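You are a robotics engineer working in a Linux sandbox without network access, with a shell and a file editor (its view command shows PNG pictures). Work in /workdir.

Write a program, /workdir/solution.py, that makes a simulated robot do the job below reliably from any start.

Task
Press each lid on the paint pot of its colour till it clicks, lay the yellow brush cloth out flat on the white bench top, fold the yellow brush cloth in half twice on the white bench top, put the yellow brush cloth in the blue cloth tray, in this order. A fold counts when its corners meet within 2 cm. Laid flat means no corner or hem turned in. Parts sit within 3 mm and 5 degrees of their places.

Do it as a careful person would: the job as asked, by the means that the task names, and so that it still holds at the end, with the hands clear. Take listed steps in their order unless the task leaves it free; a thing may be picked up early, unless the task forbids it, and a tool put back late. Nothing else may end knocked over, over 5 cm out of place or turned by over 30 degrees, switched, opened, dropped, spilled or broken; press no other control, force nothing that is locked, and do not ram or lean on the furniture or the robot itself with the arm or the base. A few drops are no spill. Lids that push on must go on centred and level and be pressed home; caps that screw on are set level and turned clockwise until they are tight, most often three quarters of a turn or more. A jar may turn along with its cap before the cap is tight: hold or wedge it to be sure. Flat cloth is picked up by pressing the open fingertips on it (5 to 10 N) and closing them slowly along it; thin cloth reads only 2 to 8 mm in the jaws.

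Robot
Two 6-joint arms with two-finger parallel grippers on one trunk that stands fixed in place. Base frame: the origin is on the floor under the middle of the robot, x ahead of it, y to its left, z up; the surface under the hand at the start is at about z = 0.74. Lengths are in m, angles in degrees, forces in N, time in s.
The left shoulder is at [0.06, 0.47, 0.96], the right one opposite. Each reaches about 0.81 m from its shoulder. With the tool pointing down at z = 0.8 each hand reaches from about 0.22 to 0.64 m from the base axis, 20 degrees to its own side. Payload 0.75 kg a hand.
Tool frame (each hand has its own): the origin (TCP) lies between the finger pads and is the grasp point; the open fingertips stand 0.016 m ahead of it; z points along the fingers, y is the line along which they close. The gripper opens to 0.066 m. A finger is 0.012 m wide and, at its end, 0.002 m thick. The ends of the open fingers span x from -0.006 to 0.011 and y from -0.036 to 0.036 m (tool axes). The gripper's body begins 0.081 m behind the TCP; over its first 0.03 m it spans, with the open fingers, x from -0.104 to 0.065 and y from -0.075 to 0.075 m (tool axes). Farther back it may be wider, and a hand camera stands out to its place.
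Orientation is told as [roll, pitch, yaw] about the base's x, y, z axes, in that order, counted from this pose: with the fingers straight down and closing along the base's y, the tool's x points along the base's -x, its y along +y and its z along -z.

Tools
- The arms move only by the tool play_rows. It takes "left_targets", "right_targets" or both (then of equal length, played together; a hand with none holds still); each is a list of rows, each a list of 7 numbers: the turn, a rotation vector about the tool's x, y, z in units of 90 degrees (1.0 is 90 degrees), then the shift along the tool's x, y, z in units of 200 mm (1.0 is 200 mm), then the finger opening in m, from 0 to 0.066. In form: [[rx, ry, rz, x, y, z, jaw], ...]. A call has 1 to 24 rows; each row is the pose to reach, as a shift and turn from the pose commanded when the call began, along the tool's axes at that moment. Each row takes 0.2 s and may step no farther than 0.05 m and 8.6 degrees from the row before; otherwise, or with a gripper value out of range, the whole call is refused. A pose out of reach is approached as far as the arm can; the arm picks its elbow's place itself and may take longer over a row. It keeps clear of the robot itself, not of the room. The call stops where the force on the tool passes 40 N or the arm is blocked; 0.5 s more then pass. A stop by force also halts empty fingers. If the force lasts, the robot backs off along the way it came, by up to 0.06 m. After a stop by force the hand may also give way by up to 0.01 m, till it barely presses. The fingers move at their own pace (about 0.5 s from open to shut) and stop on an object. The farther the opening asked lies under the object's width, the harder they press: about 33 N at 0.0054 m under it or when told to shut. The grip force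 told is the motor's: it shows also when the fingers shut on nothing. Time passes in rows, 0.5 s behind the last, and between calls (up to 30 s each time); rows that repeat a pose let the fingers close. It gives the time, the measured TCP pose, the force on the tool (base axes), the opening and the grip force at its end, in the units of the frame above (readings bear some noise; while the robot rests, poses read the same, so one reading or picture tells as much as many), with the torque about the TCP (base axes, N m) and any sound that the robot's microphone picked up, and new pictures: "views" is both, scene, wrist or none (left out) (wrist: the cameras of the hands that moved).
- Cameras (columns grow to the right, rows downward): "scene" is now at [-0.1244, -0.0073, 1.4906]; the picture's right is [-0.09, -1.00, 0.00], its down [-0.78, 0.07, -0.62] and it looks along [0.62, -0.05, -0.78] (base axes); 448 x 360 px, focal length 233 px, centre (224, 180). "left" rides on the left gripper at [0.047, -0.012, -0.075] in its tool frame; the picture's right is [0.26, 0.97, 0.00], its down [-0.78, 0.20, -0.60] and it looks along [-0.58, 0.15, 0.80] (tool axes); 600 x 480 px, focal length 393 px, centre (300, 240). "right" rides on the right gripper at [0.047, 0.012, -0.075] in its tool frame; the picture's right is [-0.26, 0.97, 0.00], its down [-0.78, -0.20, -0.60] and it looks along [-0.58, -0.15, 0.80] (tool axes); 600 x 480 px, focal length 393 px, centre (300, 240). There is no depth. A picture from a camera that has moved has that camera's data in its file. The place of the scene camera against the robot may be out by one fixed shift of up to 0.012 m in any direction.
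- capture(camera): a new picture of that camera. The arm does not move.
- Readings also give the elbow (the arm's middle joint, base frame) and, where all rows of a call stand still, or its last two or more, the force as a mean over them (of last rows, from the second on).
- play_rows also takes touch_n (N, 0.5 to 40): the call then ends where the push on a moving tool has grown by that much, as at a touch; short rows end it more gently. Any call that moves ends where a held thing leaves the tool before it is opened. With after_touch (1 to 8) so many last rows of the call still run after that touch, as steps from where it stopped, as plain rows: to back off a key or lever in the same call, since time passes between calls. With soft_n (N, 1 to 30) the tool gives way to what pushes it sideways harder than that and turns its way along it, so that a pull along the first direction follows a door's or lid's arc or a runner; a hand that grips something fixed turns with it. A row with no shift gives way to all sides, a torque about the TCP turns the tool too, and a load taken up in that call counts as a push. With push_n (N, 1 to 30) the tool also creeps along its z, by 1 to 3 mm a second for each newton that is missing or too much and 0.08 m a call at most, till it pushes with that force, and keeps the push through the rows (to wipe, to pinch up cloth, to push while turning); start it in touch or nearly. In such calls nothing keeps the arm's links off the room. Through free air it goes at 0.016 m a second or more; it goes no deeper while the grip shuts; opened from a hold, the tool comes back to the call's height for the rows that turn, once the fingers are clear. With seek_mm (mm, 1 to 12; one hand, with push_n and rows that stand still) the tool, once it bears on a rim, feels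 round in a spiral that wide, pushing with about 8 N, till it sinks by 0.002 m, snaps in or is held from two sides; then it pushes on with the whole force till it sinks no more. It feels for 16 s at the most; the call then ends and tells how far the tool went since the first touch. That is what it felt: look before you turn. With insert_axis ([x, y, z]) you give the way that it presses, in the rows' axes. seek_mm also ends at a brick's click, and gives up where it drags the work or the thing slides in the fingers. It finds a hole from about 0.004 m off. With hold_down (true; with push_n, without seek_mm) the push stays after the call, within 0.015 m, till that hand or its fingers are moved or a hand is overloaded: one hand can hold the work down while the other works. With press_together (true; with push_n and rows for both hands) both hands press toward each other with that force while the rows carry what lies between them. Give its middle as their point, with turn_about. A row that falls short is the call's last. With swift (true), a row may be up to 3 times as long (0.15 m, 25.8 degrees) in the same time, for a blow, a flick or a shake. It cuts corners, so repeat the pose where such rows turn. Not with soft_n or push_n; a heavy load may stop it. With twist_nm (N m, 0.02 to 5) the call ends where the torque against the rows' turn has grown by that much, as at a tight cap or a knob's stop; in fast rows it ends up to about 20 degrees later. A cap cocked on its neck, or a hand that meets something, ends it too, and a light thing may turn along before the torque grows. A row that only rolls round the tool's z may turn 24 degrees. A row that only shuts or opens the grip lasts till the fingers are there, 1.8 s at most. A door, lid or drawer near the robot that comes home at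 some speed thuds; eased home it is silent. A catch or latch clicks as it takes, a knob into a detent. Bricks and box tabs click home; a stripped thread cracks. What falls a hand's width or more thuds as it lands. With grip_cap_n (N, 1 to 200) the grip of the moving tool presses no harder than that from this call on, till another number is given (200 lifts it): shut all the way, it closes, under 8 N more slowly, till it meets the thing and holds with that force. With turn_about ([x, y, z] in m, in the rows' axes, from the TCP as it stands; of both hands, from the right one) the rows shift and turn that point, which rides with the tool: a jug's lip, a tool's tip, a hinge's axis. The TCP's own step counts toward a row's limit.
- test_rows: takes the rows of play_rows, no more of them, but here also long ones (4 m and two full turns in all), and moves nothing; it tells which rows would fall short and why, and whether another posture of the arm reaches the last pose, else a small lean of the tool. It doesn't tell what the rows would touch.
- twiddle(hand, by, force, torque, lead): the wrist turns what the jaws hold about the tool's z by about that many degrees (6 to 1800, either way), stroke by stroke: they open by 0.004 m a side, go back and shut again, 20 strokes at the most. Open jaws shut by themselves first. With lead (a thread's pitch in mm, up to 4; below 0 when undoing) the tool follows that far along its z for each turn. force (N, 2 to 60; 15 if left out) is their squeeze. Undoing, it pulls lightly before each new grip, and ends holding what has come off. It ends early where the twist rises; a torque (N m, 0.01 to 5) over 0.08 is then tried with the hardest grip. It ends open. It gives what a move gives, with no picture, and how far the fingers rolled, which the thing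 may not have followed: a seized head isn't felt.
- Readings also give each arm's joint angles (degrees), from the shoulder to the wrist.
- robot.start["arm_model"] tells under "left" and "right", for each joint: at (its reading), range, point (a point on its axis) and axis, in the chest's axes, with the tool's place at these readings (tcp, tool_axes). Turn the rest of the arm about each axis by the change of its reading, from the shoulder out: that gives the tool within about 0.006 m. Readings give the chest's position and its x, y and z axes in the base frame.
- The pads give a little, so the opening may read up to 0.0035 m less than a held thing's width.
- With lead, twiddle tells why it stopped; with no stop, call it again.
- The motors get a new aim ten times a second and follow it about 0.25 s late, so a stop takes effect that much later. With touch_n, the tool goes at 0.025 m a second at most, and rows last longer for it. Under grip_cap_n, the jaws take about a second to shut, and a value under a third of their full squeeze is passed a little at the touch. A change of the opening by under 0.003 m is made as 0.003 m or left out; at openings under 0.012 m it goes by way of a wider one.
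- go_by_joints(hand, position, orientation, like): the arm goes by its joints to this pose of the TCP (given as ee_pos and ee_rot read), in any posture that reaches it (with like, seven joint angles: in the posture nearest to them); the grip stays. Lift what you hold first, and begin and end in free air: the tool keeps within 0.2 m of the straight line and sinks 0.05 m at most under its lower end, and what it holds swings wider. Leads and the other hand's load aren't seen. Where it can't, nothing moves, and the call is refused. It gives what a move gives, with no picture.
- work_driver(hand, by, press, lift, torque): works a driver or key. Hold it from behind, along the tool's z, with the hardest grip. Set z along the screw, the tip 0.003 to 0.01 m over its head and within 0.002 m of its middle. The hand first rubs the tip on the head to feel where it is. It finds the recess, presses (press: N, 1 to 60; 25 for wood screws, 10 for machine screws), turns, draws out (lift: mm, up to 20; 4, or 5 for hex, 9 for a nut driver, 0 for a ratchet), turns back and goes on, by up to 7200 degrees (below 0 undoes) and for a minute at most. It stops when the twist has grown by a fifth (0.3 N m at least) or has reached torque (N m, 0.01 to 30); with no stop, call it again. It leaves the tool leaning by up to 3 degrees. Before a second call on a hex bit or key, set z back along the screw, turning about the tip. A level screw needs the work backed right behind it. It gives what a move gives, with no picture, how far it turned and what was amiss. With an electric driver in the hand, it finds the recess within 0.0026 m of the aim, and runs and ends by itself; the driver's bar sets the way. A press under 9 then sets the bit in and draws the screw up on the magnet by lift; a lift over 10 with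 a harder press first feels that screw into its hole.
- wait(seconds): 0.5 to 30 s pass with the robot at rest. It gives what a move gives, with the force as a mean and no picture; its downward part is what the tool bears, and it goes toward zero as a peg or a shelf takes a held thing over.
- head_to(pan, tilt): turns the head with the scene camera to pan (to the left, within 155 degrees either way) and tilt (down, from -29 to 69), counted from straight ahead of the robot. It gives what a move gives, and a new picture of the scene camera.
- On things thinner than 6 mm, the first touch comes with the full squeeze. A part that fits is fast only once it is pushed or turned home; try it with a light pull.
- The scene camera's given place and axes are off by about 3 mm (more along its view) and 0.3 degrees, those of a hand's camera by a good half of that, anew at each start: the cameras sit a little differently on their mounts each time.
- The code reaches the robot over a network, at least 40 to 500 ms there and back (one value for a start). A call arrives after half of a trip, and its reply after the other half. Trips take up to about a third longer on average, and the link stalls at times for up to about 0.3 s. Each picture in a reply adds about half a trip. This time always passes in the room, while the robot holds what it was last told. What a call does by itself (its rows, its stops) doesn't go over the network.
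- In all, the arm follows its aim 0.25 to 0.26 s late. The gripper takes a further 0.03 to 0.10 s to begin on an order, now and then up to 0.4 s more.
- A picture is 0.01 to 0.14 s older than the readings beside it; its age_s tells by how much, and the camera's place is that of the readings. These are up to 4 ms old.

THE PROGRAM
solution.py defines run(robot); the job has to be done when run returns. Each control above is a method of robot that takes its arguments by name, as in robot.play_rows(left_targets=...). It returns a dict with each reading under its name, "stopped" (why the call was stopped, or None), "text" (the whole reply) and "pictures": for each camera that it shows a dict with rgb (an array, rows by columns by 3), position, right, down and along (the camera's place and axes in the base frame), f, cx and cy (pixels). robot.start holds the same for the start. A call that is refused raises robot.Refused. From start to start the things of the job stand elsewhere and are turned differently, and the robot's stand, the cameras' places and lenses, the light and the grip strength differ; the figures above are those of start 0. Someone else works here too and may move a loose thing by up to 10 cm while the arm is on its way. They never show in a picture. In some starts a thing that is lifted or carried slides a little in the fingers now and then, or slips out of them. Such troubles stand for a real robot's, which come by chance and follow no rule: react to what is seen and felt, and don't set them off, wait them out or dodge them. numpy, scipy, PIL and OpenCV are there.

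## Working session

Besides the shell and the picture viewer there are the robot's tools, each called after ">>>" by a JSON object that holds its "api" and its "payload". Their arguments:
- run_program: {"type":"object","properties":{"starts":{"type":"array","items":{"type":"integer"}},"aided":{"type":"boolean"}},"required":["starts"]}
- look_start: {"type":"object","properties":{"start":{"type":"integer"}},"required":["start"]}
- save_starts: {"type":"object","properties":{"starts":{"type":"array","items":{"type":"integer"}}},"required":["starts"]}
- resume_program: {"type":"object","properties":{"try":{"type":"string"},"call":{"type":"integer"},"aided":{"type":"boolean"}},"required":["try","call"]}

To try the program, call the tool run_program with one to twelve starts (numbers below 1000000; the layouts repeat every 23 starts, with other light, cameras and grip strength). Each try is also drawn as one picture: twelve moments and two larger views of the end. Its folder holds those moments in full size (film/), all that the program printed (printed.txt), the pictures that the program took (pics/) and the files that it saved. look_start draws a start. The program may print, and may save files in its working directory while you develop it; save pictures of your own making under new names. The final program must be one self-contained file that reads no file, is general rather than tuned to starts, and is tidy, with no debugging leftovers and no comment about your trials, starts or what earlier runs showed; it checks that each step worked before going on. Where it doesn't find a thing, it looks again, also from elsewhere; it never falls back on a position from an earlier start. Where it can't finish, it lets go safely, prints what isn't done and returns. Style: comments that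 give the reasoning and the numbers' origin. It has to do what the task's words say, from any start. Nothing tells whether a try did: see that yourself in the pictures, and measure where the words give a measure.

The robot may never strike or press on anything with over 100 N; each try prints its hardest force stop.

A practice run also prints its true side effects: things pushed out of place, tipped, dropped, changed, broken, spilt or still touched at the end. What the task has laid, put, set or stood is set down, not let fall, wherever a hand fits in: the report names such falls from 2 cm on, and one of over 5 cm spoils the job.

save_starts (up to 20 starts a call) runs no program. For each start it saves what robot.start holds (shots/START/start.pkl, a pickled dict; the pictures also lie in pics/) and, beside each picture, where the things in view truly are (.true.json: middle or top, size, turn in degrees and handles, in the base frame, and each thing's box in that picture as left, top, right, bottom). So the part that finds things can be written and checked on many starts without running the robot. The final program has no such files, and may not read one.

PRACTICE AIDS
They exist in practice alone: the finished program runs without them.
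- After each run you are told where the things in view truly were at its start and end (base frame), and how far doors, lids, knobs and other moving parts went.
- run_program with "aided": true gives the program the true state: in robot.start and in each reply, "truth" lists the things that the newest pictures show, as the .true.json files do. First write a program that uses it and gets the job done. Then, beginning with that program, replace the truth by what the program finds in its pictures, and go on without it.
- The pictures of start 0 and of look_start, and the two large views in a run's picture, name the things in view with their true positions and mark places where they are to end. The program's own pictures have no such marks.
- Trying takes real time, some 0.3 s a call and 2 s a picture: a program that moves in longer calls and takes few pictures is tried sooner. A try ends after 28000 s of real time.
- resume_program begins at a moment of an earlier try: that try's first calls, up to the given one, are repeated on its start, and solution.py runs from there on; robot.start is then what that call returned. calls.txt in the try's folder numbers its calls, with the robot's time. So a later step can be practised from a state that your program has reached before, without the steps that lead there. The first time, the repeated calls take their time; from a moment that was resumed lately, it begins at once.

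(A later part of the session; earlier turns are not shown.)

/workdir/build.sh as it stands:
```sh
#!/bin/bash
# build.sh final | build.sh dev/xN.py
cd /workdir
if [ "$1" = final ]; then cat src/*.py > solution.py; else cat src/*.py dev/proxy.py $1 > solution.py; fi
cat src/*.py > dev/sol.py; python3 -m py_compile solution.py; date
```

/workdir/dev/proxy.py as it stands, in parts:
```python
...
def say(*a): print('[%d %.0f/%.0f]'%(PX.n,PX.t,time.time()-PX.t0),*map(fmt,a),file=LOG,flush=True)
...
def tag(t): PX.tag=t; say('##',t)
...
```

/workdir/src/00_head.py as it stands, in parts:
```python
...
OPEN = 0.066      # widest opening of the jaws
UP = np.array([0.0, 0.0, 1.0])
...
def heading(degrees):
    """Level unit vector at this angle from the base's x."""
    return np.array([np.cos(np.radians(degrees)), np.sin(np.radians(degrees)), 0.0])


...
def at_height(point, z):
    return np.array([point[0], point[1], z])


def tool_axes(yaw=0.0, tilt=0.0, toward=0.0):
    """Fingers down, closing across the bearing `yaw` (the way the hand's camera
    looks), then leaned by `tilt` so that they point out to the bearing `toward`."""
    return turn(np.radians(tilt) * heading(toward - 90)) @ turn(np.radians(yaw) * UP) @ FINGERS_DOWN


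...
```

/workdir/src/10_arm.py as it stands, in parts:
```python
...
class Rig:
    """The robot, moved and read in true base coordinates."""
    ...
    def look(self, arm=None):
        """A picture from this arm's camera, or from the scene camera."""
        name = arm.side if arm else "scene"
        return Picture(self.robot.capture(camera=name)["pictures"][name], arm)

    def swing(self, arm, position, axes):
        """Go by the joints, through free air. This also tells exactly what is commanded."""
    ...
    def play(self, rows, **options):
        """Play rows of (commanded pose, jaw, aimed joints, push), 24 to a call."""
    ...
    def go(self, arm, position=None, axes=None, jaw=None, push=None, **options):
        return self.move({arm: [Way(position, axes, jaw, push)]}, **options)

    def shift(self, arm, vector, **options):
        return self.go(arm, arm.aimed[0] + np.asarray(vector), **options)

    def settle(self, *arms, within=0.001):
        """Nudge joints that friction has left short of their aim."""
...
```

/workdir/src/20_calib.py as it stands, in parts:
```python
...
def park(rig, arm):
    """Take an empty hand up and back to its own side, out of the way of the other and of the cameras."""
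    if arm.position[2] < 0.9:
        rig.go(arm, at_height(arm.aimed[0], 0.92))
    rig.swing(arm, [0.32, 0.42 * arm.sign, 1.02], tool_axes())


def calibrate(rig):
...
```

```bash
cd /workdir; cat src/00_head.py src/10_arm.py
```

```text
"""Lids on the paint pots; brush cloth spread, folded twice and put in its tray."""
import itertools

import cv2
import numpy as np
from scipy import ndimage
from scipy.optimize import least_squares, linear_sum_assignment

BENCH_Z = 0.74    # height of the bench top, from the robot's description
TIP = 0.016       # the fingertips stand this far ahead of the TCP
OPEN = 0.066      # widest opening of the jaws
UP = np.array([0.0, 0.0, 1.0])
FINGERS_DOWN = np.diag([-1.0, 1.0, -1.0])   # tool axes at roll = pitch = yaw = 0


class GiveUp(Exception):
    """A step can't be finished; the message says why."""


# ---------------------------------------------------------------- geometry

def norm(v):
    return np.linalg.norm(v, axis=-1)


def unit(v):
    v = np.asarray(v, float)
    return v / np.maximum(norm(v), 1e-12)[..., None]


def turn(vector):
    """Rotation matrix of a rotation vector (radians)."""
    return cv2.Rodrigues(np.asarray(vector, float))[0]


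def turn_vector(matrix):
    """Rotation vector of a matrix; unlike OpenCV's it is exact for tiny angles too."""
    skew = (matrix - matrix.T)[[2, 0, 1], [1, 2, 0]] / 2
    sine, cosine = norm(skew), (np.trace(matrix) - 1) / 2
    if cosine < -0.99:
        return cv2.Rodrigues(matrix)[0].ravel()
    return skew if sine < 1e-9 else skew * np.arctan2(sine, cosine) / sine


def heading(degrees):
    """Level unit vector at this angle from the base's x."""
    return np.array([np.cos(np.radians(degrees)), np.sin(np.radians(degrees)), 0.0])


def bearing(v):
    return float(np.degrees(np.arctan2(v[1], v[0])))


def wrap(degrees, period=360):
    return (degrees + period / 2) % period - period / 2


def at_height(point, z):
    return np.array([point[0], point[1], z])


def tool_axes(yaw=0.0, tilt=0.0, toward=0.0):
    """Fingers down, closing across the bearing `yaw` (the way the hand's camera
    looks), then leaned by `tilt` so that they point out to the bearing `toward`."""
    return turn(np.radians(tilt) * heading(toward - 90)) @ turn(np.radians(yaw) * UP) @ FINGERS_DOWN


def lean_and_yaw(axes):
    """Split tool axes into the level rotation vector that leans the fingers, and the yaw."""
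    across = np.cross(-UP, axes[:, 2])
    lean = unit(across) * np.arctan2(norm(across), -axes[2, 2])
    return lean, bearing(-(turn(-lean) @ axes)[:, 0])


def axes_from_reading(angles):
    roll, pitch, yaw = np.radians(angles)
    return turn([0, 0, yaw]) @ turn([0, pitch, 0]) @ turn([roll, 0, 0]) @ FINGERS_DOWN


def reading_from_axes(axes):
    m = axes @ FINGERS_DOWN
    return np.degrees([np.arctan2(m[2, 1], m[2, 2]), -np.arcsin(m[2, 0]), np.arctan2(m[1, 0], m[0, 0])])


def blur(image, sigma):
    return cv2.GaussianBlur(image, (0, 0), sigma)


def disc(radius):
    size = 2 * int(round(radius)) + 1
    return cv2.getStructuringElement(cv2.MORPH_ELLIPSE, (size, size))


def grow(mask, radius):
    return cv2.dilate(mask.astype(np.uint8), disc(radius)) > 0


def shrink(mask, radius):
    return cv2.erode(mask.astype(np.uint8), disc(radius)) > 0


class Grid:
    """A plan of the bench: rows run along x, columns along y, `step` metres apart."""

    def __init__(self, x0, x1, y0, y1, step):
        self.origin, self.step = np.array([x0, y0]), step
        self.shape = (int((x1 - x0) / step), int((y1 - y0) / step))

    def cells(self, points):
        """(column, row) of points."""
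        return ((np.asarray(points)[..., :2] - self.origin) / self.step)[..., ::-1]

    def points(self, cells, z=BENCH_Z):
        xy = np.asarray(cells, float)[..., ::-1] * self.step + self.origin
        return np.concatenate([xy, np.full(xy.shape[:-1] + (1,), z)], -1)

    def everywhere(self, z=BENCH_Z):
        return self.points(np.indices(self.shape)[::-1].transpose(1, 2, 0), z)

    def read(self, image, points, outside=0.0):
        cells = self.cells(points)
        return ndimage.map_coordinates(np.asarray(image, np.float32), [cells[..., 1], cells[..., 0]],
                                       order=1, cval=outside)


class Picture:
    """A picture with its camera's place and axes (right, down, along) in the base frame."""

    def __init__(self, data, arm=None):
        self.rgb = np.asarray(data["rgb"])
        self.focal = data["f"]
        self.centre = np.array([data["cx"], data["cy"]]) - 0.5
        self.told = (np.array(data["position"], float), np.array([data["right"], data["down"], data["along"]]).T)
        self.position, self.axes = self.told
        self.arm = arm
        if arm is not None:
            self.joints, self.width = arm.q.copy(), arm.width
            self.correct(arm.error)

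    def correct(self, error):
        """Move a hand camera from where it was read to where it is, given the arm's errors."""
        read_tcp, read_axes = self.arm.forward(self.joints)
        self.tip, self.tool = self.arm.true_pose(self.joints, error)
        self.position = self.tip + self.tool @ (read_axes.T @ (self.told[0] - read_tcp) + error[11:14] - TIP * UP)
        self.axes = self.tool @ turn(error[14:17]) @ read_axes.T @ self.told[1]

    def pixels(self, points):
        local = (points - self.position) @ self.axes
        return local[..., :2] / np.maximum(local[..., 2:], 1e-3) * self.focal + self.centre

    def rays(self, pixels):
        flat = (np.asarray(pixels, float) - self.centre) / self.focal
        return np.concatenate([flat, np.ones(flat.shape[:-1] + (1,))], -1) @ self.axes.T

    def on_level(self, pixels, z=BENCH_Z):
        """Where the rays through these pixels meet the height z."""
        rays = self.rays(pixels)
        return self.position + rays * (z - self.position[2]) / np.minimum(rays[..., 2:], -1e-3)

    def from_above(self, image, grid, z=BENCH_Z):
        """`image` (of this picture's size) as a plan of the level z; 0 where it shows nothing."""
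        pixels = self.pixels(grid.everywhere(z)).astype(np.float32)
        return cv2.remap(np.asarray(image, np.float32), pixels.clip(-9, 9999), None, cv2.INTER_LINEAR)

    def balanced(self):
        """Colours as shares of the bench's white, which takes out exposure and colour cast.
        The bench fills the brightest part of every picture that is used."""
        image = self.rgb.astype(np.float32)
        least = blur(image, 1.5).min(2)
        low, high = np.percentile(least, [80, 97])
        return image / image[(least >= low) & (least <= high)].mean(0).clip(1)

    def tinted(self):
        """Colours freed of the camera's cast alone; this also serves where no bench is in view."""
        if self.arm is None:
            return self.balanced()
        return self.rgb.astype(np.float32) / self.arm.white


# ---------------------------------------------------------------- the arms

JOINTS = [0, 1, 3, 4, 5, 6]   # of the seven that are listed, the third doesn't move
UPPER_ARM, FOREARM, HAND = 0.306, 0.3, 0.2   # lengths from arm_model; the hand's is wrist to TCP
# How the soft joints answer, measured as command minus reading on the resting arm:
STIFFNESS = np.array([43.0, 265.0, 227.0, 10.0, 37.0, 10.4])   # N m per radian
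FRICTION = np.radians([0.24, 0.65, 0.44, 0.0, 0.08, 0.3])      # lag behind the last movement
SAG = np.radians([0.0, 2.36, 1.7, 0.0, 6.0, 0.0])              # per metre of the hand's lever
# Spread of the errors in the readings: six joint zeros, shift (3) and lean (2) of the
# arm's foot, shift (3) and turn (3) of the camera on its mount. They follow the
# description: tool 2 to 6 degrees and some mm off, cameras about 2 mm and 0.2 degrees.
ERROR_SPREAD = np.r_[np.radians([1.5, 0.7, 0.9, 4, 3, 4]), 0.005, 0.005, 0.003, np.radians([0.3, 0.3]),
                     [0.0015] * 3, np.radians([0.2] * 3)]


class Arm:
    """One arm's kinematics and state. Joint vectors are motor readings in radians;
    poses are true ones, of the point between the fingertips, unless they come from forward()."""

    def __init__(self, side, start):
        model, chest = start["arm_model"][side], np.array(start["chest position"])
        self.side = side
        self.sign = 1 if side == "left" else -1
        self.at = np.radians(model["at"])[JOINTS]
        self.limits = np.radians(model["range"])[JOINTS]
        self.joint_axes = unit(np.array(model["axis"])[JOINTS])
        self.joint_points = np.array(model["point"])[JOINTS] + chest
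        self.tcp = np.array(model["tcp"]) + chest
        self.tool = turn(turn_vector(np.array(model["tool_axes"]).T @ FINGERS_DOWN)) @ FINGERS_DOWN
        self.shoulder = self.joint_points[1]
        self.error = np.zeros(len(ERROR_SPREAD))
        self.read(start)
        self.aim = self.q.copy()             # joints that the arm is meant to stand at
        self.command = self.forward(self.q)  # the pose that the next rows count from
        self.jaw = OPEN                      # opening asked for
        self.push = np.zeros(3)              # force that the tool is meant to press with
        self.white = self.fingers = None     # its camera's white, and the pixels of the open fingers

    def chain(self, q):
        """Each joint's axis and point, and the tool's pose, at joint angles q."""
        rotation, shift, axes, points = np.eye(3), np.zeros(3), [], []
        for axis, point, angle in zip(self.joint_axes, self.joint_points, q - self.at):
            axes.append(rotation @ axis)
            points.append(rotation @ point + shift)
            step = turn(axes[-1] * angle)
            rotation, shift = step @ rotation, step @ (shift - points[-1]) + points[-1]
        return np.array(axes), np.array(points), rotation @ self.tcp + shift, rotation @ self.tool

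    def forward(self, q):
        return self.chain(q)[2:]

    def inverse(self, position, axes, q):
        """Joints near q that give this pose (Newton's method), or None."""
        for _ in range(25):
            joint_axes, points, tcp, tool = self.chain(q)
            miss = np.r_[position - tcp, turn_vector(axes @ tool.T)]
            if norm(miss) < 1e-5:
                return q
            jacobian = np.hstack([np.cross(joint_axes, tcp - points), joint_axes]).T
            step = np.linalg.solve(jacobian.T @ jacobian + 1e-7 * np.eye(6), jacobian.T @ miss)
            q = q + step * min(1.0, 0.6 / max(abs(step)))
        return None

    def true_pose(self, q, error=None):
        error = self.error if error is None else error
        position, axes = self.forward(q + error[:6])
        lean = turn([error[9], error[10], 0])
        return self.shoulder + error[6:9] + lean @ (position + TIP * axes[:, 2] - self.shoulder), lean @ axes

    def joints_for(self, position, axes, near=None):
        """Readings at which the tool truly has this pose, or None if it is out of reach."""
        lean = turn([self.error[9], self.error[10], 0])
        position = self.shoulder + lean.T @ (position - self.shoulder - self.error[6:9])
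        axes = lean.T @ axes
        position = position - TIP * axes[:, 2]
        wrist = position - HAND * axes[:, 2] - self.shoulder
        if norm(wrist) > UPPER_ARM + FOREARM - 0.004:
            return None
        if near is None:
            way = self.sign * bearing(wrist)
            near = np.radians([-way, 20, 80, 0, 70, wrap(self.sign * bearing(axes[:, 1]) - self.sign * 90 - way)])
        q = self.inverse(position, axes, near + self.error[:6])
        if q is None:
            return None
        q = q - self.error[:6]
        room = np.radians(2)   # left for the sag and friction allowances
        return q if np.all((q > self.limits[:, 0] + room) & (q < self.limits[:, 1] - room)) else None

    def reaches(self, position, fingers):
        """Whether the tips can be at `position` with the fingers along these directions, short of a
        straight elbow and with the upper arm within 77 degrees of upright (its stop is at 81)."""
        wrist = position - (HAND + TIP) * fingers - self.shoulder - self.error[6:9]
        span = norm(wrist)
        bend = np.arccos(np.clip((UPPER_ARM ** 2 + span ** 2 - FOREARM ** 2) / (2 * UPPER_ARM * span), -1, 1))
        return (span < 0.595) & (np.arctan2(norm(wrist[..., :2]), wrist[..., 2]) - bend < np.radians(77))

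    def leaned_to_reach(self, position, axes):
        """`axes` leaned outward by the least that brings `position` within reach, or None."""
        pivot, fingers = heading(self.outward(position) - 90), axes[:, 2]
        angles = np.radians(np.arange(0, 90, 0.5))[:, None]
        leaned = (fingers * np.cos(angles) + np.cross(pivot, fingers) * np.sin(angles)
                  + pivot * (pivot @ fingers) * (1 - np.cos(angles)))
        fine = self.reaches(position, leaned)
        return turn(pivot * angles[fine.argmax()]) @ axes if fine.any() else None

    def command_for(self, q, moving=0.0, push=np.zeros(3)):
        """The pose to ask for so that the soft joints end up at q, pressing with `push`."""
        axes, points, tcp, tool = self.chain(q)
        weight = np.cross(tcp - 0.14 * tool[:, 2] - points, -UP)
        pressing = np.cross(tcp + TIP * tool[:, 2] - points, push)
        return self.forward(q - SAG * (axes * weight).sum(1) + FRICTION * moving
                            + (axes * pressing).sum(1) / STIFFNESS)

    def as_numbers(self, position, axes, jaw, push, before=None):
        """Position (3), lean (3), yaw, jaw and push (3) in one vector that can be interpolated.
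        The yaw is kept within half a turn of the arm's own bearing, as the wrist's roll is."""
        numbers = np.zeros(11) if before is None else before.copy()
        for part, value in ((slice(0, 3), position), (7, jaw), (slice(8, 11), push)):
            if value is not None:
                numbers[part] = value
        if axes is not None:
            numbers[3:6], yaw = lean_and_yaw(axes)
            numbers[6] = np.radians(self.outward(numbers) + wrap(yaw - self.outward(numbers)))
        return numbers

    def read(self, reply):
        key = self.side + "_"
        # The pose is told more finely than the joints are.
        told = np.radians(reply[key + "joint angles"])[JOINTS]
        fine = self.inverse(np.array(reply[key + "ee_pos"]), axes_from_reading(reply[key + "ee_rot"]), told)
        self.q = fine if fine is not None and max(abs(fine - told)) < 0.05 else told
        self.width = reply[key + "width"]
        self.force = np.array(reply.get(key + "mean force", reply[key + "force"]))

    @property
    def position(self):
        return self.true_pose(self.q)[0]

    @property
    def axes(self):
        return self.true_pose(self.q)[1]

    @property
    def aimed(self):
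        return self.true_pose(self.aim)

    def outward(self, point):
        """Bearing of a point as seen from the shoulder."""
        return bearing(np.asarray(point)[:2] - self.shoulder[:2])


class Way:
    """A waypoint; what is left out stays as it was."""

    def __init__(self, position=None, axes=None, jaw=None, push=None):
        self.position, self.axes, self.jaw, self.push = position, axes, jaw, push


class Rig:
    """The robot, moved and read in true base coordinates."""

    def __init__(self, robot):
        self.robot = robot
        self.left, self.right = self.arms = [Arm(side, robot.start) for side in ("left", "right")]
        self.reply = robot.start
        self.heard = ""

    def other(self, arm):
        return self.right if arm is self.left else self.left

    def take(self, reply):
        self.reply = reply
        self.heard += reply["text"].lower()
        for arm in self.arms:
            arm.read(reply)
        return reply

    def wait(self, seconds=0.5):
        self.take(self.robot.wait(seconds=seconds))

    def look(self, arm=None):
        """A picture from this arm's camera, or from the scene camera."""
        name = arm.side if arm else "scene"
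        return Picture(self.robot.capture(camera=name)["pictures"][name], arm)

    def swing(self, arm, position, axes):
        """Go by the joints, through free air. This also tells exactly what is commanded."""
        position = np.asarray(position, float)
        axes = arm.leaned_to_reach(position, axes)
        q = None if axes is None else arm.joints_for(position, axes)
        if q is None:
            raise GiveUp("a pose is out of reach")
        command = arm.command_for(q)
        like = np.zeros(7)
        like[JOINTS] = np.degrees(q)
        self.take(self.robot.go_by_joints(hand=arm.side, position=command[0].tolist(),
                                          orientation=reading_from_axes(command[1]).tolist(), like=like.tolist()))
        arm.aim, arm.command, arm.push = q, command, np.zeros(3)

    def move(self, ways, speed=0.15, **options):
        """Lead one or both arms ({arm: [Way, ...]}) along straight lines, in step with each
        other; a hand leans outward where it must to reach. Returns why the robot stopped
        early, or None."""
        rows = {arm: [] for arm in ways}
        joints = {arm: arm.aim for arm in ways}
        moving = {arm: np.zeros(6) for arm in ways}
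        state = {arm: arm.as_numbers(*arm.aimed, arm.jaw, arm.push) for arm in ways}
        for leg in zip(*ways.values()):
            goal = {arm: arm.as_numbers(way.position, way.axes, way.jaw, way.push, state[arm])
                    for arm, way in zip(ways, leg)}
            change = np.abs([goal[arm] - state[arm] for arm in ways])
            # A row lasts 0.2 s. It turns by 6 degrees and adds 3 N at most; in slow moves the
            # jaws go 6 mm a row.
            count = int(np.ceil(max(norm(change[:, :3]).max() / (0.2 * speed), norm(change[:, 3:7]).max() / 0.105,
                                    change[:, 7].max() / 0.006 * (speed < 0.1), change[:, 8:].max() / 3, 0.5)))
            for arm in ways:
                for now in np.linspace(state[arm], goal[arm], count + 1)[1:]:
                    axes = arm.leaned_to_reach(now[:3], turn(now[3:6]) @ turn(now[6] * UP) @ FINGERS_DOWN)
                    q = None if axes is None else arm.joints_for(now[:3], axes, joints[arm])
                    if q is None:
                        raise GiveUp("a pose is out of reach")
                    # Friction turns round within about 0.15 degrees of a joint's movement.
                    moving[arm] = np.clip(moving[arm] + (q - joints[arm]) / np.radians(0.15), -1, 1)
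                    joints[arm] = q
                    rows[arm].append((arm.command_for(q, moving[arm], now[8:]), now[7], q, now[8:]))
            state = goal
        if "touch_n" not in options:
            # Let the arm catch up, then drop the friction allowance, or it would creep on.
            for arm, played in rows.items():
                _, jaw, q, push = played[-1]
                played += [played[-1], (arm.command_for(q, 0.0, push), jaw, q, push)]
        return self.play(rows, **options)

    def play(self, rows, **options):
        """Play rows of (commanded pose, jaw, aimed joints, push), 24 to a call."""
        rows = self.within_limits(rows, 3 if options.get("swift") else 1)
        for first in range(0, len(next(iter(rows.values()))), 24):
            part = {arm: played[first:first + 24] for arm, played in rows.items()}
            targets = {}
            for arm, played in part.items():
                origin, frame = arm.command
                targets[arm.side + "_targets"] = [
                    [*(turn_vector(frame.T @ axes) / (np.pi / 2)).tolist(),
                     *(frame.T @ (position - origin) / 0.2).tolist(), float(np.clip(jaw, 0, OPEN))]
                    for (position, axes), jaw, _, _ in played]
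            began = {arm: arm.forward(arm.q)[0] for arm in part}
            stopped = self.take(self.robot.play_rows(**targets, **options))["stopped"]
            for arm, played in part.items():
                if stopped:
                    self.resume(arm, played, arm.forward(arm.q)[0] - began[arm])
                else:
                    arm.command, arm.jaw, arm.aim, arm.push = played[-1]
            if stopped:
                return stopped
        return None

    @staticmethod
    def within_limits(rows, factor):
        """Split rows that would step farther than the 0.05 m and 8.6 degrees allowed."""
        out = {arm: [] for arm in rows}
        before = {arm: arm.command for arm in rows}
        for step in zip(*rows.values()):
            change = {arm: (row[0][0] - before[arm][0], turn_vector(before[arm][1].T @ row[0][1]))
                      for arm, row in zip(rows, step)}
            count = int(max(max(norm(shift) / 0.049, np.degrees(norm(twist)) / 8.4)
                            for shift, twist in change.values()) / factor) + 1
            for arm, row in zip(rows, step):
                (position, axes), (shift, twist) = before[arm], change[arm]
                out[arm] += [((position + shift * k / count, axes @ turn(twist * k / count)), *row[1:])
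                             for k in range(1, count + 1)]
                before[arm] = row[0]
        return out

    @staticmethod
    def resume(arm, played, travel):
        """After a stop the command lies on the rows' line, as far along as the tool got."""
        poses = [arm.command] + [row[0] for row in played]
        tcp, best = arm.command[0] + travel, None
        for (p0, axes0), (p1, axes1), row in zip(poses, poses[1:], played):
            share = np.clip((tcp - p0) @ (p1 - p0) / max((p1 - p0) @ (p1 - p0), 1e-12), 0, 1)
            position = p0 + share * (p1 - p0)
            if best is None or norm(position - tcp) < best[0]:
                best = norm(position - tcp), (position, axes0 @ turn(share * turn_vector(axes0.T @ axes1))), row[1]
        _, arm.command, arm.jaw = best
        arm.aim, arm.push = arm.q.copy(), np.zeros(3)

    def go(self, arm, position=None, axes=None, jaw=None, push=None, **options):
        return self.move({arm: [Way(position, axes, jaw, push)]}, **options)

    def shift(self, arm, vector, **options):
        return self.go(arm, arm.aimed[0] + np.asarray(vector), **options)

    def settle(self, *arms, within=0.001):
        """Nudge joints that friction has left short of their aim."""
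        for _ in range(3):
            if all(norm(arm.position - arm.aimed[0]) < within for arm in arms):
                return
            rows = {}
            for arm in arms:
                moving = np.clip((arm.aim - arm.q) / np.radians(0.12), -1.15, 1.15)
                rows[arm] = [(arm.command_for(arm.aim, share * moving), arm.jaw, arm.aim, np.zeros(3))
                             for share in (1, 1, 1, 0)]
            self.play(rows)
```

```bash
cd /workdir; cat src/20_calib.py; cat dev/proxy.py dev/util.py
```

```text
# ---------------------------------------------------------------- self-calibration
# The readings are some degrees off, too much for a lid or a level pinch. But the errors
# are fixed during a start, and the bench's grain and paint marks show well. So each hand
# looks at the bench from several poses, and the errors are those that make all the
# pictures agree on where each patch of it lies.

GRAIN_GRID = Grid(0.25, 0.98, -0.75, 0.6, 0.0015)
PATCH = 16   # half width of a matched patch, in cells
# For the left hand, mirrored for the right: fingertips, the way the camera looks, outward lean.
# They spread every joint's angle and stay 6 cm above all that lies on the bench.
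CALIBRATION_POSES = [((0.38, 0.22, 1.00), -10, 0), ((0.54, 0.34, 0.94), -75, 0), ((0.58, 0.17, 0.96), -125, 25),
                     ((0.50, 0.10, 0.91), -15, 25), ((0.36, 0.06, 1.02), 15, 5), ((0.48, 0.00, 0.95), 60, 20),
                     ((0.56, 0.12, 0.93), 85, 25), ((0.46, 0.16, 0.90), 10, 0)]


def grain(picture):
    """The bench's fine texture seen from above, and where it can be trusted."""
    colours = blur(picture.balanced(), 1.5)
    plain = (colours.min(2) > 0.4) & (colours.min(2) > 0.8 * colours.max(2))
    # Small coloured spots are paint marks and welcome; anything larger stands on the bench.
    plain = ~grow(shrink(~plain, 3), 10)
    seen = picture.from_above(plain, GRAIN_GRID) > 0.99
    height = picture.position[2] - BENCH_Z
    seen &= norm((GRAIN_GRID.everywhere() - picture.position)[..., :2]) < 2.2 * height
    weight = seen.astype(np.float32)
    light = picture.from_above(blur(np.log(picture.rgb.astype(np.float32) + 5).mean(2), 0.7), GRAIN_GRID) * weight
    fine, coarse = (blur(light, sigma) / blur(weight, sigma).clip(1e-3) for sigma in (0.7, 3))
    return np.tanh((fine - coarse) / 0.02) * weight, shrink(seen, PATCH)


def matching_patches(first, second, reach):
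    """Cells of patches in one grain plan and of the same patches in another."""
    (a, a_ok), (b, b_ok) = first, second
    edge = PATCH + reach
    rows, columns = np.nonzero((a_ok & b_ok)[edge:-edge:PATCH, edge:-edge:PATCH])
    found = []
    for v, u in zip(rows * PATCH + edge, columns * PATCH + edge):
        score = cv2.matchTemplate(b[v - edge:v + edge + 1, u - edge:u + edge + 1],
                                  a[v - PATCH:v + PATCH + 1, u - PATCH:u + PATCH + 1], cv2.TM_CCOEFF_NORMED)
        j, i = np.unravel_index(score.argmax(), score.shape)
        if score[j, i] > 0.45 and 0 < i < 2 * reach and 0 < j < 2 * reach:
            du, dv = (0.5 * (s[0] - s[2]) / min(s[0] - 2 * s[1] + s[2], -1e-6)
                      for s in (score[j, i - 1:i + 2], score[j - 1:j + 2, i]))
            found.append((u, v, u + i - reach + du, v + j - reach + dv))
    if len(found) < 8:
        return None
    found = np.array(found)
    # Two views of a plane differ by a homography; what doesn't follow it is a false match.
    agree = cv2.findHomography(found[:, :2], found[:, 2:], cv2.RANSAC, 1.5)[1]
    if agree is None or agree.sum() < 8:
        return None
    found = found[agree.ravel() > 0]
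    return found[::max(1, len(found) // 20)]


def fit_errors(arms, pictures):
    """Set the arms' errors from these pictures. Returns how far (m) the fingertips may
    still be off, judged by the fit's own covariance."""
    count = len(ERROR_SPREAD)

    def apply(scaled):
        for arm, values in zip(arms, scaled.reshape(-1, count)):
            arm.error = values * ERROR_SPREAD
        for picture in pictures:
            picture.correct(picture.arm.error)

    def misses(scaled):
        apply(scaled)
        gaps = [(a.on_level(in_a) - b.on_level(in_b))[:, :2].ravel() for a, b, in_a, in_b in matches]
        return np.concatenate(gaps + [[]]) / 0.001

    scaled = np.concatenate([arm.error / ERROR_SPREAD for arm in arms])
    information = np.eye(len(scaled))
    # Search 45 mm around at first (7 degrees at 0.35 m), less as the errors shrink.
    for reach in (30, 20, 10, 4):
        plans = [grain(picture) for picture in pictures]
        matches = []
        for (a, plan_a), (b, plan_b) in itertools.combinations(zip(pictures, plans), 2):
            found = matching_patches(plan_a, plan_b, reach)
            if found is not None:
                matches.append((a, b, a.pixels(GRAIN_GRID.points(found[:, :2])),
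                                b.pixels(GRAIN_GRID.points(found[:, 2:]))))
        for tolerance in (20, 10, 5, 2, 1, 1) if reach > 10 else (3, 1, 1):
            miss = misses(scaled)
            slopes = np.array([misses(scaled + 1e-3 * step) - miss for step in np.eye(len(scaled))]).T / 1e-3
            weight = 1 / (1 + (miss / tolerance) ** 2)
            information = slopes.T @ (slopes * weight[:, None]) + np.eye(len(scaled))
            scaled = scaled - np.linalg.solve(information, slopes.T @ (weight * miss) + scaled)
        apply(scaled)
    spread = np.sqrt(np.diag(np.linalg.inv(information))).reshape(-1, count) * ERROR_SPREAD
    return 0.2 * spread[:, 3:5].max()   # the wrist's two leaning joints, over the hand's 0.2 m


def learn_camera(arm, pictures):
    """The fingers are what stays dark in all pictures; white is the bench where it isn't burnt out."""
    arm.fingers = grow(np.percentile([picture.balanced().max(2) for picture in pictures], 75, axis=0) < 0.5, 5)
    pixels = np.concatenate([picture.rgb[::4, ::4].reshape(-1, 3) for picture in pictures]).astype(np.float32)
    pixels = pixels[(pixels.min(1) > 110) & (pixels.max(1) < 250)]
    arm.white = 255 * np.median(pixels / pixels.max(1, keepdims=True), axis=0)


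def park(rig, arm):
    """Take an empty hand up and back to its own side, out of the way of the other and of the cameras."""
    if arm.position[2] < 0.9:
        rig.go(arm, at_height(arm.aimed[0], 0.92))
    rig.swing(arm, [0.32, 0.42 * arm.sign, 1.02], tool_axes())


def calibrate(rig):
    pictures = []
    for arm in rig.arms:
        rig.swing(arm, [0.32, 0.42 * arm.sign, 1.02], tool_axes())
    # If the bench shows too little (glare), look again from poses a little to the side.
    for aside in (0.0, 0.03, -0.03):
        for arm in rig.arms:
            for (x, y, z), yaw, tilt in CALIBRATION_POSES:
                position = np.array([x - abs(aside), arm.sign * (y + aside), z])
                axes = tool_axes(arm.sign * (yaw + 400 * aside), tilt, arm.outward(position))
                try:
                    rig.swing(arm, position, axes)
                except (GiveUp, rig.robot.Refused):
                    continue
                rig.wait()
                pictures.append(rig.look(arm))
            park(rig, arm)
        if fit_errors(rig.arms, pictures) < 0.0015:
            for arm in rig.arms:
                learn_camera(arm, [picture for picture in pictures if picture.arm is arm])
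            return pictures
    raise GiveUp("the hand cameras don't show enough of the bench to tell where the hands are")


# ==== development only
import pickle, time, builtins, traceback, os
class Proxy:
    def __init__(s,robot):
        s._r=robot; s.start=robot.start; s.Refused=robot.Refused; s.log=[('start',{},dict(robot.start))]; s.truth={}; s.t0=time.time(); s.n=0
        s._note(robot.start)
    def _note(s,r):
        s.t=r.get('t',getattr(s,'t',0))
        for t in r.get('truth') or []: s.truth[t['name']]=t
    def __getattr__(s,name):
        def call(**kw):
            s.n+=1
            r=getattr(s._r,name)(**kw); s._note(r); d=dict(r)
            if d.get('pictures'): d['pictures']={c:{k:v for k,v in p.items() if k!='rgb'} for c,p in d['pictures'].items()}
            s.log.append((name,kw,d))
            if 'left_ee_pos' in r:
                extra=[x for x in r['text'].split('\n') if not x.startswith(('left','right','t:','chest','head'))]
                if extra: say('   >>',' | '.join(extra)[:200])
            return r
        return call
LOG=open('log.txt','w'); PX=None; PICS=[]; NOTES=[]
def fmt(a):
    if isinstance(a,np.ndarray): return np.array2string(a,precision=4,suppress_small=True,max_line_width=200).replace('\n','')
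    if isinstance(a,(float,np.floating)): return '%.4g'%a
    if isinstance(a,(list,tuple)): return '['+', '.join(fmt(x) for x in a)+']'
    return str(a)
def say(*a): print('[%d %.0f/%.0f]'%(PX.n,PX.t,time.time()-PX.t0),*map(fmt,a),file=LOG,flush=True)
_look=Rig.look
def _look2(s,arm=None):
    p=_look(s,arm); p.n=PX.n; p.truth={t['name']:t for t in PX.log[-1][2].get('truth') or []}; p.tag=getattr(PX,'__dict__').get('tag',''); PICS.append(p); return p
Rig.look=_look2
def tag(t): PX.tag=t; say('##',t)
def dump():
    out=[]
    for p in PICS:
        d={k:v for k,v in p.__dict__.items() if k in('focal','centre','told','position','axes','joints','width','tip','tool','n','truth','tag')}
        d['png']=cv2.imencode('.png',p.rgb)[1]; d['side']=p.arm.side if p.arm else 'scene'; out.append(d)
    st={k:v for k,v in PX.start.items() if k!='pictures'}
    pickle.dump(dict(pics=out,calls=PX.log[1:],start=st,notes=NOTES,arms={a.side:(a.error,a.white,a.fingers) for a in RIG[0].arms} if RIG else None),open('log.pkl','wb'))
RIG=[]
_init=Rig.__init__
def _init2(s,r): _init(s,r); RIG.append(s)
Rig.__init__=_init2
def run(robot):
    global PX
    PX=Proxy(robot)
    try: main(PX)
    except Exception: say(traceback.format_exc()); print(traceback.format_exc()[-600:])
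    finally: say('end'); dump()
import pickle,numpy as np,cv2,glob
from sol import *
np.set_printoptions(suppress=True,linewidth=200,precision=4)
class FakeArm:
    def __init__(s,side): s.side=side; s.sign=1 if side=='left' else -1
def load(run):
    d=pickle.load(open(glob.glob(f'/workdir/runs/{run}/log.pkl')[0],'rb')); P=[]; A={s:Arm(s,d['start']) for s in('left','right')}; d['A']=A
    for s,a in A.items():
        if 'arms' in d: a.error,a.white,a.fingers=d['arms'][s]
        else: a.white=np.array([255,255,255.],np.float32)
    for q in d['pics']:
        p=Picture.__new__(Picture); p.__dict__.update(q); p.rgb=cv2.imdecode(q['png'],1); p.arm=A.get(q['side']); P.append(p)
    d['pics']=P; return d
def sheet(ims,name='a',cols=4,w=400,labels=None,h=None):
    T=[]; h=h or int(w*ims[0].shape[0]/ims[0].shape[1])
    for k,im in enumerate(ims):
        if im.dtype==bool: im=im*255
        im=np.clip(im,0,255).astype(np.uint8)
        if im.ndim==2: im=np.dstack([im]*3)
        im=np.ascontiguousarray(im[:,:,::-1])
        im=cv2.resize(im,(w,h),interpolation=cv2.INTER_AREA if w<im.shape[1] else cv2.INTER_CUBIC)
        cv2.putText(im,str(labels[k] if labels else k),(4,16),0,0.5,(0,0,255),2); T.append(im)
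    while len(T)%cols: T.append(T[0]*0)
    cv2.imwrite(f'/workdir/dev/{name}.png',np.vstack([np.hstack(T[i:i+cols]) for i in range(0,len(T),cols)]))
def show(runs,cols=4,w=400,f=lambda p:True,name='a'):
    P=[p for r in runs.split() for p in load(r)['pics'] if p.tag and f(p)]
    sheet([p.rgb[90:290,100:350] if p.side=='scene' else p.rgb for p in P],name,cols,w,[f'{p.n} {p.tag}' for p in P])
```

```bash
cd /workdir; cat dev/xc.py; cat dev/an1.py; cat shots/5/pics/*scene*.true.json | head -120; ls runs/008_start5; ls shots/5/pics
```

```text
def cloth(): return PX.truth['yellow brush cloth']
def own(): return np.array(cloth()['own_corners'])
def st(t):
    c=cloth(); say(t,'own',own(),'open',c['lies_open'],'top',c['top_z'])
def comfy(arm,p,yaw,mint=0):
    for tilt in range(mint,46,5):
        for y in sorted([wrap(yaw),wrap(yaw+180)],key=lambda y:abs(wrap(y-arm.outward(p)))):
            R=tool_axes(y,tilt,arm.outward(p))
            if arm.joints_for(p,R) is not None and arm.joints_for(p+0.01*heading(arm.outward(p)),R) is not None: return R
    raise GiveUp('reach %s'%p)
def top_view(rig,arm,c,h=0.42):
    c=np.array(c); az=arm.outward(c)
    for back in np.arange(0,0.4,0.03):
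        cam=at_height(c,BENCH_Z+h)-back*heading(az)
        tilt=np.degrees(np.arctan2(back,h))-33
        R=tool_axes(az-arm.sign*8,tilt,az); p=cam-R@np.array([0.047,-0.012*arm.sign,-0.075])
        if arm.joints_for(p,R) is not None: break
    rig.swing(arm,p,R); rig.wait(); return rig.look(arm)
def pinch(rig,arm,p,R,opening,force=7,z=BENCH_Z+0.001):
    tip=at_height(p,z)-TIP*R[:,2]
    rig.swing(arm,tip+0.09*UP,R); rig.go(arm,tip+0.02*UP,jaw=opening); rig.settle(arm)
    rig.move({arm:[Way(tip),Way(push=-force*UP)]},speed=.04); say('pressed',arm.position,arm.force); rig.look(arm)
    rig.go(arm,jaw=0,speed=.04); say('closed',arm.position,arm.width); rig.look(arm)
    rig.move({arm:[Way(push=0*UP),Way(tip+0.04*UP)]},speed=.06); say('lifted',arm.position,arm.width); rig.look(arm)
from util import *
import sys
from scipy.optimize import least_squares
from scipy.spatial.transform import Rotation as Rot
from scipy.ndimage import map_coordinates, gaussian_filter
def Rc(p): return np.array([p['right'],p['down'],p['along']]).T
def proj(X,C,R,p):
    q=(X-C)@R; return q[...,:2]/q[...,2:]*p['f']+[p['cx']-.5,p['cy']-.5]
th=np.linspace(0,2*np.pi,48,endpoint=False); U=np.c_[np.cos(th),np.sin(th),0*th]
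def model(T,geo):
    C=[]
    for c in ['red','green','blue','black']:
        t=T[c+' pot lid']
        if t['tilt']==0: C.append((np.array([*t['centre'][:2],0.76]),geo[0],0))
    s=T['paint pot strip']; a=np.radians(s['yaw']+geo[4]); d=np.array([np.cos(a),np.sin(a),0])
    for k in range(4): C.append((np.array([*s['centre'][:2],geo[3]])+d*geo[2]*(k-1.5),geo[1],1))
    return C
geo=[0.0225,0.0195,0.058,0.783,0]
def fit(p,T,x0=None):
    img=p['rgb'].astype(np.float32); R=Rc(p); C=p['position']
    tcp=np.array(p['pose'][p['cam']+'_ee_pos'])
    def pose(x): 
        Q=Rot.from_rotvec(x[:3]).as_matrix(); return tcp+x[3:]+Q@(C-tcp),Q@R
    M=model(T,geo); X=np.vstack([c+r*U for c,r,k in M]); X2=np.vstack([c+r*1.05*U for c,r,k in M]); kind=np.repeat([k for c,r,k in M],48)
    if x0 is None:
        g=cv2.GaussianBlur(img,(0,0),2); mag=np.sqrt((cv2.Sobel(g,-1,1,0)**2+cv2.Sobel(g,-1,0,1)**2).sum(2)); mag=np.minimum(mag,200)
        best=(-1,)
        for a in np.radians(np.arange(-8,8.1,.5)):
            for b in np.radians(np.arange(-8,8.1,.5)):
              for c in np.radians([-4,-2,0,2,4]):
                x=np.array([a,b,c,0,0,0]); uv=proj(X,*pose(x),p); s=map_coordinates(mag,uv.T[::-1],order=0).sum()
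                if s>best[0]: best=(s,x)
        x=best[1]
    else: x=x0
    for w in [10,8,5,3,3,2]:
        uv=proj(X,*pose(x),p); tn=np.vstack([np.roll(u,-1,0)-np.roll(u,1,0) for u in uv.reshape(-1,48,2)]); n=tn[:,::-1]*[1,-1]; n/=np.linalg.norm(n,axis=1)[:,None]
        n*=np.sign(((proj(X2,*pose(x),p)-uv)*n).sum(1))[:,None]
        o=np.arange(-w,w+.01,.25); S=uv[:,None]+o[None,:,None]*n[:,None]
        V=np.stack([map_coordinates(cv2.GaussianBlur(img[...,c],(0,0),.7),[S[...,1],S[...,0]],order=1,mode='nearest') for c in range(3)],-1)
        G=np.gradient(V,axis=1); sc=np.where(kind[:,None]==1,np.gradient(V.min(2),axis=1)*1.7,np.linalg.norm(G,axis=2))*np.exp(-.5*(o/w/.8)**2)
        j=sc.argmax(1); ok=(sc.max(1)>3)&(uv>3).all(1)&(uv<[596,476]).all(1); E=uv+o[j][:,None]*n
        f=lambda x:np.r_[((proj(X[ok],*pose(x),p)-E[ok])*n[ok]).sum(1),x[3:]*50]
        r=least_squares(f,x,loss='cauchy',f_scale=max(.5,w/5),x_scale=[1,1,1,.2,.2,.2]); x=r.x
    return x,np.median(abs(r.fun)),(X,E,n,ok,pose,kind)
if __name__=='__main__':
  for run in sys.argv[1:]:
    log=load(run); T={t['name']:t for t in log[0][1]['truth']}
    P=pics(log,'wrist'); ims=[];D=[]
    for p in P:
        x,e,dat=fit(p,T); R=np.array([p['right'],p['down'],p['along']])
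        h=p['cam']; Rt=Rot.from_euler('xyz',p['pose'][h+'_ee_rot'],degrees=True).as_matrix()@np.diag([-1,1,-1])
        print(h,np.round(p['pose'][h+'_ee_pos'],2),round(p['pose'][h+'_ee_rot'][2]),'rot',np.degrees(x[:3]).round(1),'tool',(Rt.T@np.degrees(x[:3])).round(1),'d',(x[3:]*1000).round(1),'e',round(e,2))
        im=p['rgb'].copy()
        for u in proj(dat[0],*dat[4](x),p): cv2.circle(im,tuple(np.round(u).astype(int).tolist()),1,(255,0,255),-1)
        ims.append(im); D.append((p,x,dat))
    def f(z):
        M=model(T,z[:5]); X=np.vstack([c+r*U for c,r,k in M]); out=[]
        for i,(p,x,(_,E,n,ok,pose,kind)) in enumerate(D): out.append(((proj(X[ok],*pose(z[5+6*i:11+6*i]),p)-E[ok])*n[ok]).sum(1))
        return np.concatenate(out)
    r=least_squares(f,np.r_[geo,np.concatenate([d[1] for d in D])],loss='cauchy',f_scale=.5,x_scale='jac',max_nfev=15); print('geo',r.x[:5],np.median(abs(r.fun)))
    sheet(ims[:12],'a',4,400)
{"time_s": 0.0, "things": [{"name": "paint pot strip", "centre": [0.426, 0.234, 0.766], "size": [0.232, 0.05, 0.034], "yaw": -88.0, "tilt": 0, "foot_top_z": [0.749, 0.783], "box": [118, 160, 176, 180]}, {"name": "blue pot lid", "centre": [0.309, 0.18, 0.754], "size": [0.046, 0.046, 0.011], "yaw": 90.0, "tilt": 0, "foot_top_z": [0.749, 0.76], "box": [154, 187, 166, 199]}, {"name": "green pot lid", "centre": [0.31, 0.107, 0.752], "size": [0.046, 0.046, 0.011], "yaw": 35.0, "tilt": 18, "foot_top_z": [0.738, 0.766], "box": [172, 185, 184, 197]}, {"name": "red pot lid", "centre": [0.35, 0.344, 0.754], "size": [0.046, 0.046, 0.011], "yaw": 146.0, "tilt": 0, "foot_top_z": [0.749, 0.76], "box": [112, 184, 125, 195]}, {"name": "black pot lid", "centre": [0.335, 0.264, 0.754], "size": [0.046, 0.046, 0.011], "yaw": 92.0, "tilt": 0, "foot_top_z": [0.749, 0.76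], "box": [132, 184, 145, 195]}, {"name": "yellow brush cloth", "centre": [0.437, -0.137, 0.761], "corners": [[0.333, -0.11, 0.766], [0.36, -0.217, 0.749], [0.517, -0.185, 0.754], [0.506, -0.046, 0.754]], "top_z": 0.807, "own_corners": [[0.36, -0.217, 0.749], [0.459, -0.159, 0.741], [0.505, -0.061, 0.741], [0.34, -0.154, 0.746]], "lies_open": 0.23, "box": [209, 141, 254, 180]}, {"name": "white bench top", "top": [0.6, -0.23, 0.74], "size": [1.26, 0.779], "yaw": -90.0}, {"name": "cloth tray", "top": [0.449, -0.436, 0.744], "size": [0.224, 0.284], "yaw": -90.0}, {"name": "paint pot board", "centre": [0.381, 0.232, 0.744], "size": [0.26, 0.17, 0.009], "yaw": -88.0, "tilt": 0, "foot_top_z": [0.74, 0.749], "box": [114, 160, 180, 204]}]}calls.txt
film
film.png
log.pkl
log.txt
pics
printed.txt
solution.py
000_left.json
000_left.png
000_left.true.json
000_right.json
000_right.png
000_right.true.json
000_scene.json
000_scene.png
000_scene.true.json
```

View /workdir/start0/pics/000_scene.png

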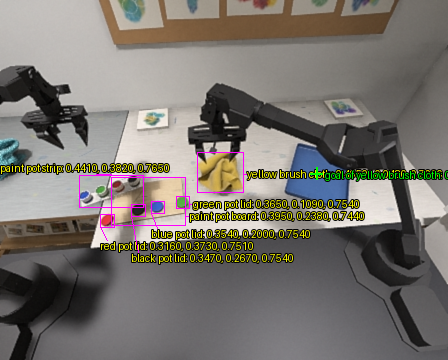

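```bash
cd /workdir; cat > dev/x6.py <<'EOF'
ORDER=['blue','green','red','black']
def T(n): return PX.truth[n]
def lid(c):
    t=T(c+' pot lid'); return t
def rep(rig,c,what):
    a=rig.left; rig.look(a); t=lid(c); s=T('paint pot strip')
    say(what,'tip',a.position,'F',a.force,'w',a.width,'lid',t['centre'],t['tilt'],t['foot_top_z'],'strip',s['centre'],s['yaw'],s['tilt'],{k:v for k,v in t.items() if k not in('name','centre','size','yaw','tilt','foot_top_z','box')})
def main(robot):
    rig=Rig(robot); calibrate(rig); a=rig.left; say('calibrated'); rig.look()
    for k,c in enumerate(['red','black','blue','green']):
        tag(c); rig.look()
        p=np.array(lid(c)['centre']); R=tool_axes(-90)
        rig.swing(a,p+0.08*UP,R); rig.go(a,p+0.025*UP,jaw=OPEN); rig.settle(a); rep(rig,c,'over')
        p=np.array(lid(c)['centre'])
        rig.go(a,p-0.002*UP,speed=.05); rig.settle(a); rig.go(a,jaw=0.036,speed=.06); rep(rig,c,'shut')
        rig.go(a,at_height(p,0.83),speed=.1); rig.settle(a); rep(rig,c,'lifted')
        off=np.array(lid(c)['centre'])-a.position
        s=T('paint pot strip'); pot=at_height(np.array(s['centre'])+heading(s['yaw'])*0.0595*(ORDER.index(c)-1.5),0.7835)
        miss=[0,0.002,0.004,0][k]
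        aim=pot+0.0055*UP-off+[0,miss,0]; say('pot',pot,'off',off)
        rig.go(a,aim+0.03*UP); rig.go(a,aim+0.006*UP,speed=.05); rig.settle(a); rep(rig,c,'above')
        if k in(0,1):
            rig.go(a,aim,speed=.02); rep(rig,c,'on')
            for f in (4,8,12,18,24,30):
                rig.go(a,push=-f*UP,speed=.02); rep(rig,c,'push %d'%f)
        elif k==2:
            rig.go(a,aim,speed=.02); rep(rig,c,'on')
            rig.play({a:[(a.command,a.jaw,a.aim,a.push)]*10},push_n=20,seek_mm=6); say(rig.reply['text']); rep(rig,c,'seek')
            rig.go(a,jaw=OPEN); rig.swing(a,a.position+0.06*UP,R); rep(rig,c,'left'); continue
        else:
            rig.go(a,aim,speed=.02); rig.go(a,push=-3*UP); rep(rig,c,'on')
            rig.go(a,push=0*UP); rig.go(a,jaw=OPEN,speed=.06); rig.shift(a,0.03*UP); rep(rig,c,'released')
            rig.go(a,pot+0.02*UP,jaw=0.015); rig.settle(a); rig.go(a,pot+0.008*UP,speed=.03)
            for f in (6,12,18,24,30):
                rig.go(a,push=-f*UP,speed=.02); rep(rig,c,'push %d'%f)
            rig.go(a,push=0*UP); rig.shift(a,0.05*UP); rep(rig,c,'left'); continue
        rig.go(a,push=0*UP); rig.go(a,jaw=OPEN,speed=.06); rig.shift(a,0.05*UP); rep(rig,c,'left')
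    park(rig,a)
EOF
./build.sh dev/x6.py
```

```text
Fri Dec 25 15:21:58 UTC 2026
```

>>> {"api": "run_program", "payload": {"starts": [5,1], "aided": true}}

```text
start 5: the program ran to its end; ended at 300 s after 200 calls; force stops 0; side effects: none; picture: runs/009_start5/film.png
truly, at the start (base frame, m): paint pot strip middle [0.426, 0.234, 0.766], turned -88.0 degrees; blue pot lid middle [0.309, 0.18, 0.754], turned 90.0 degrees; green pot lid middle [0.31, 0.107, 0.752], turned 35.0 degrees; red pot lid middle [0.35, 0.344, 0.754], turned 146.0 degrees; black pot lid middle [0.335, 0.264, 0.754], turned 92.0 degrees; yellow brush cloth middle [0.437, -0.137, 0.761], its own corners [[0.36, -0.217, 0.749], [0.459, -0.159, 0.741], [0.505, -0.061, 0.741], [0.34, -0.154, 0.746]], 23% lying open; white bench top top [0.6, -0.23, 0.74], turned -90.0 degrees; cloth tray top [0.449, -0.436, 0.744], turned -90.0 degrees; paint pot board middle [0.381, 0.232, 0.744], turned -88.0 degrees
truly, at the end (base frame, m): paint pot strip middle [0.424, 0.238, 0.766], turned -89.0 degrees; blue pot lid middle [0.422, 0.328, 0.781], turned 90.0 degrees; green pot lid middle [0.432, 0.269, 0.785], turned 49.0 degrees; red pot lid middle [0.425, 0.208, 0.781], turned 146.0 degrees; black pot lid middle [0.426, 0.148, 0.782], turned 90.0 degrees; yellow brush cloth middle [0.437, -0.137, 0.761], its own corners [[0.36, -0.217, 0.749], [0.459, -0.159, 0.741], [0.505, -0.061, 0.741], [0.34, -0.154, 0.746]], 23% lying open; white bench top top [0.6, -0.23, 0.74], turned -90.0 degrees; cloth tray top [0.449, -0.436, 0.744], turned -90.0 degrees; blue cloth tray middle [0.449, -0.436, 0.752], turned -90.0 degrees; paint pot board middle [0.381, 0.232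, 0.744], turned -88.0 degrees

start 1: the program ran to its end; ended at 310 s after 199 calls; force stops 0; side effects: none; picture: runs/009_start1/film.png
truly, at the start (base frame, m): paint pot strip middle [0.415, 0.245, 0.766], turned -88.0 degrees; blue pot lid middle [0.326, 0.188, 0.754], turned 130.0 degrees; green pot lid middle [0.283, 0.111, 0.751], turned -8.0 degrees; red pot lid middle [0.313, 0.384, 0.751], turned 33.0 degrees; black pot lid middle [0.302, 0.278, 0.754], turned 169.0 degrees; yellow brush cloth middle [0.441, -0.131, 0.762], its own corners [[0.371, -0.217, 0.745], [0.437, -0.145, 0.741], [0.508, -0.043, 0.741], [0.352, -0.172, 0.753]], 21% lying open; white bench top top [0.6, -0.23, 0.74], turned -90.0 degrees; cloth tray top [0.461, -0.383, 0.744], turned -103.0 degrees; paint pot board middle [0.37, 0.243, 0.744], turned -88.0 degrees; blue cloth tray middle [0.461, -0.383, 0.752], turned -103.0 degrees
truly, at the end (base frame, m): paint pot strip middle [0.409, 0.248, 0.766], turned -89.0 degrees; blue pot lid middle [0.408, 0.338, 0.782], turned 142.0 degrees; green pot lid middle [0.409, 0.278, 0.781], turned -4.0 degrees; red pot lid middle [0.409, 0.218, 0.782], turned 25.0 degrees; black pot lid middle [0.411, 0.158, 0.782], turned 170.0 degrees; yellow brush cloth middle [0.441, -0.131, 0.762], its own corners [[0.371, -0.217, 0.745], [0.437, -0.145, 0.741], [0.508, -0.043, 0.741], [0.352, -0.172, 0.753]], 21% lying open; white bench top top [0.6, -0.23, 0.74], turned -90.0 degrees; cloth tray top [0.461, -0.383, 0.744], turned -103.0 degrees; blue cloth tray middle [0.461, -0.383, 0.752], turned -103.0 degrees; paint pot board middle [0.37, 0.243, 0.744], turned -88.0 degrees
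```

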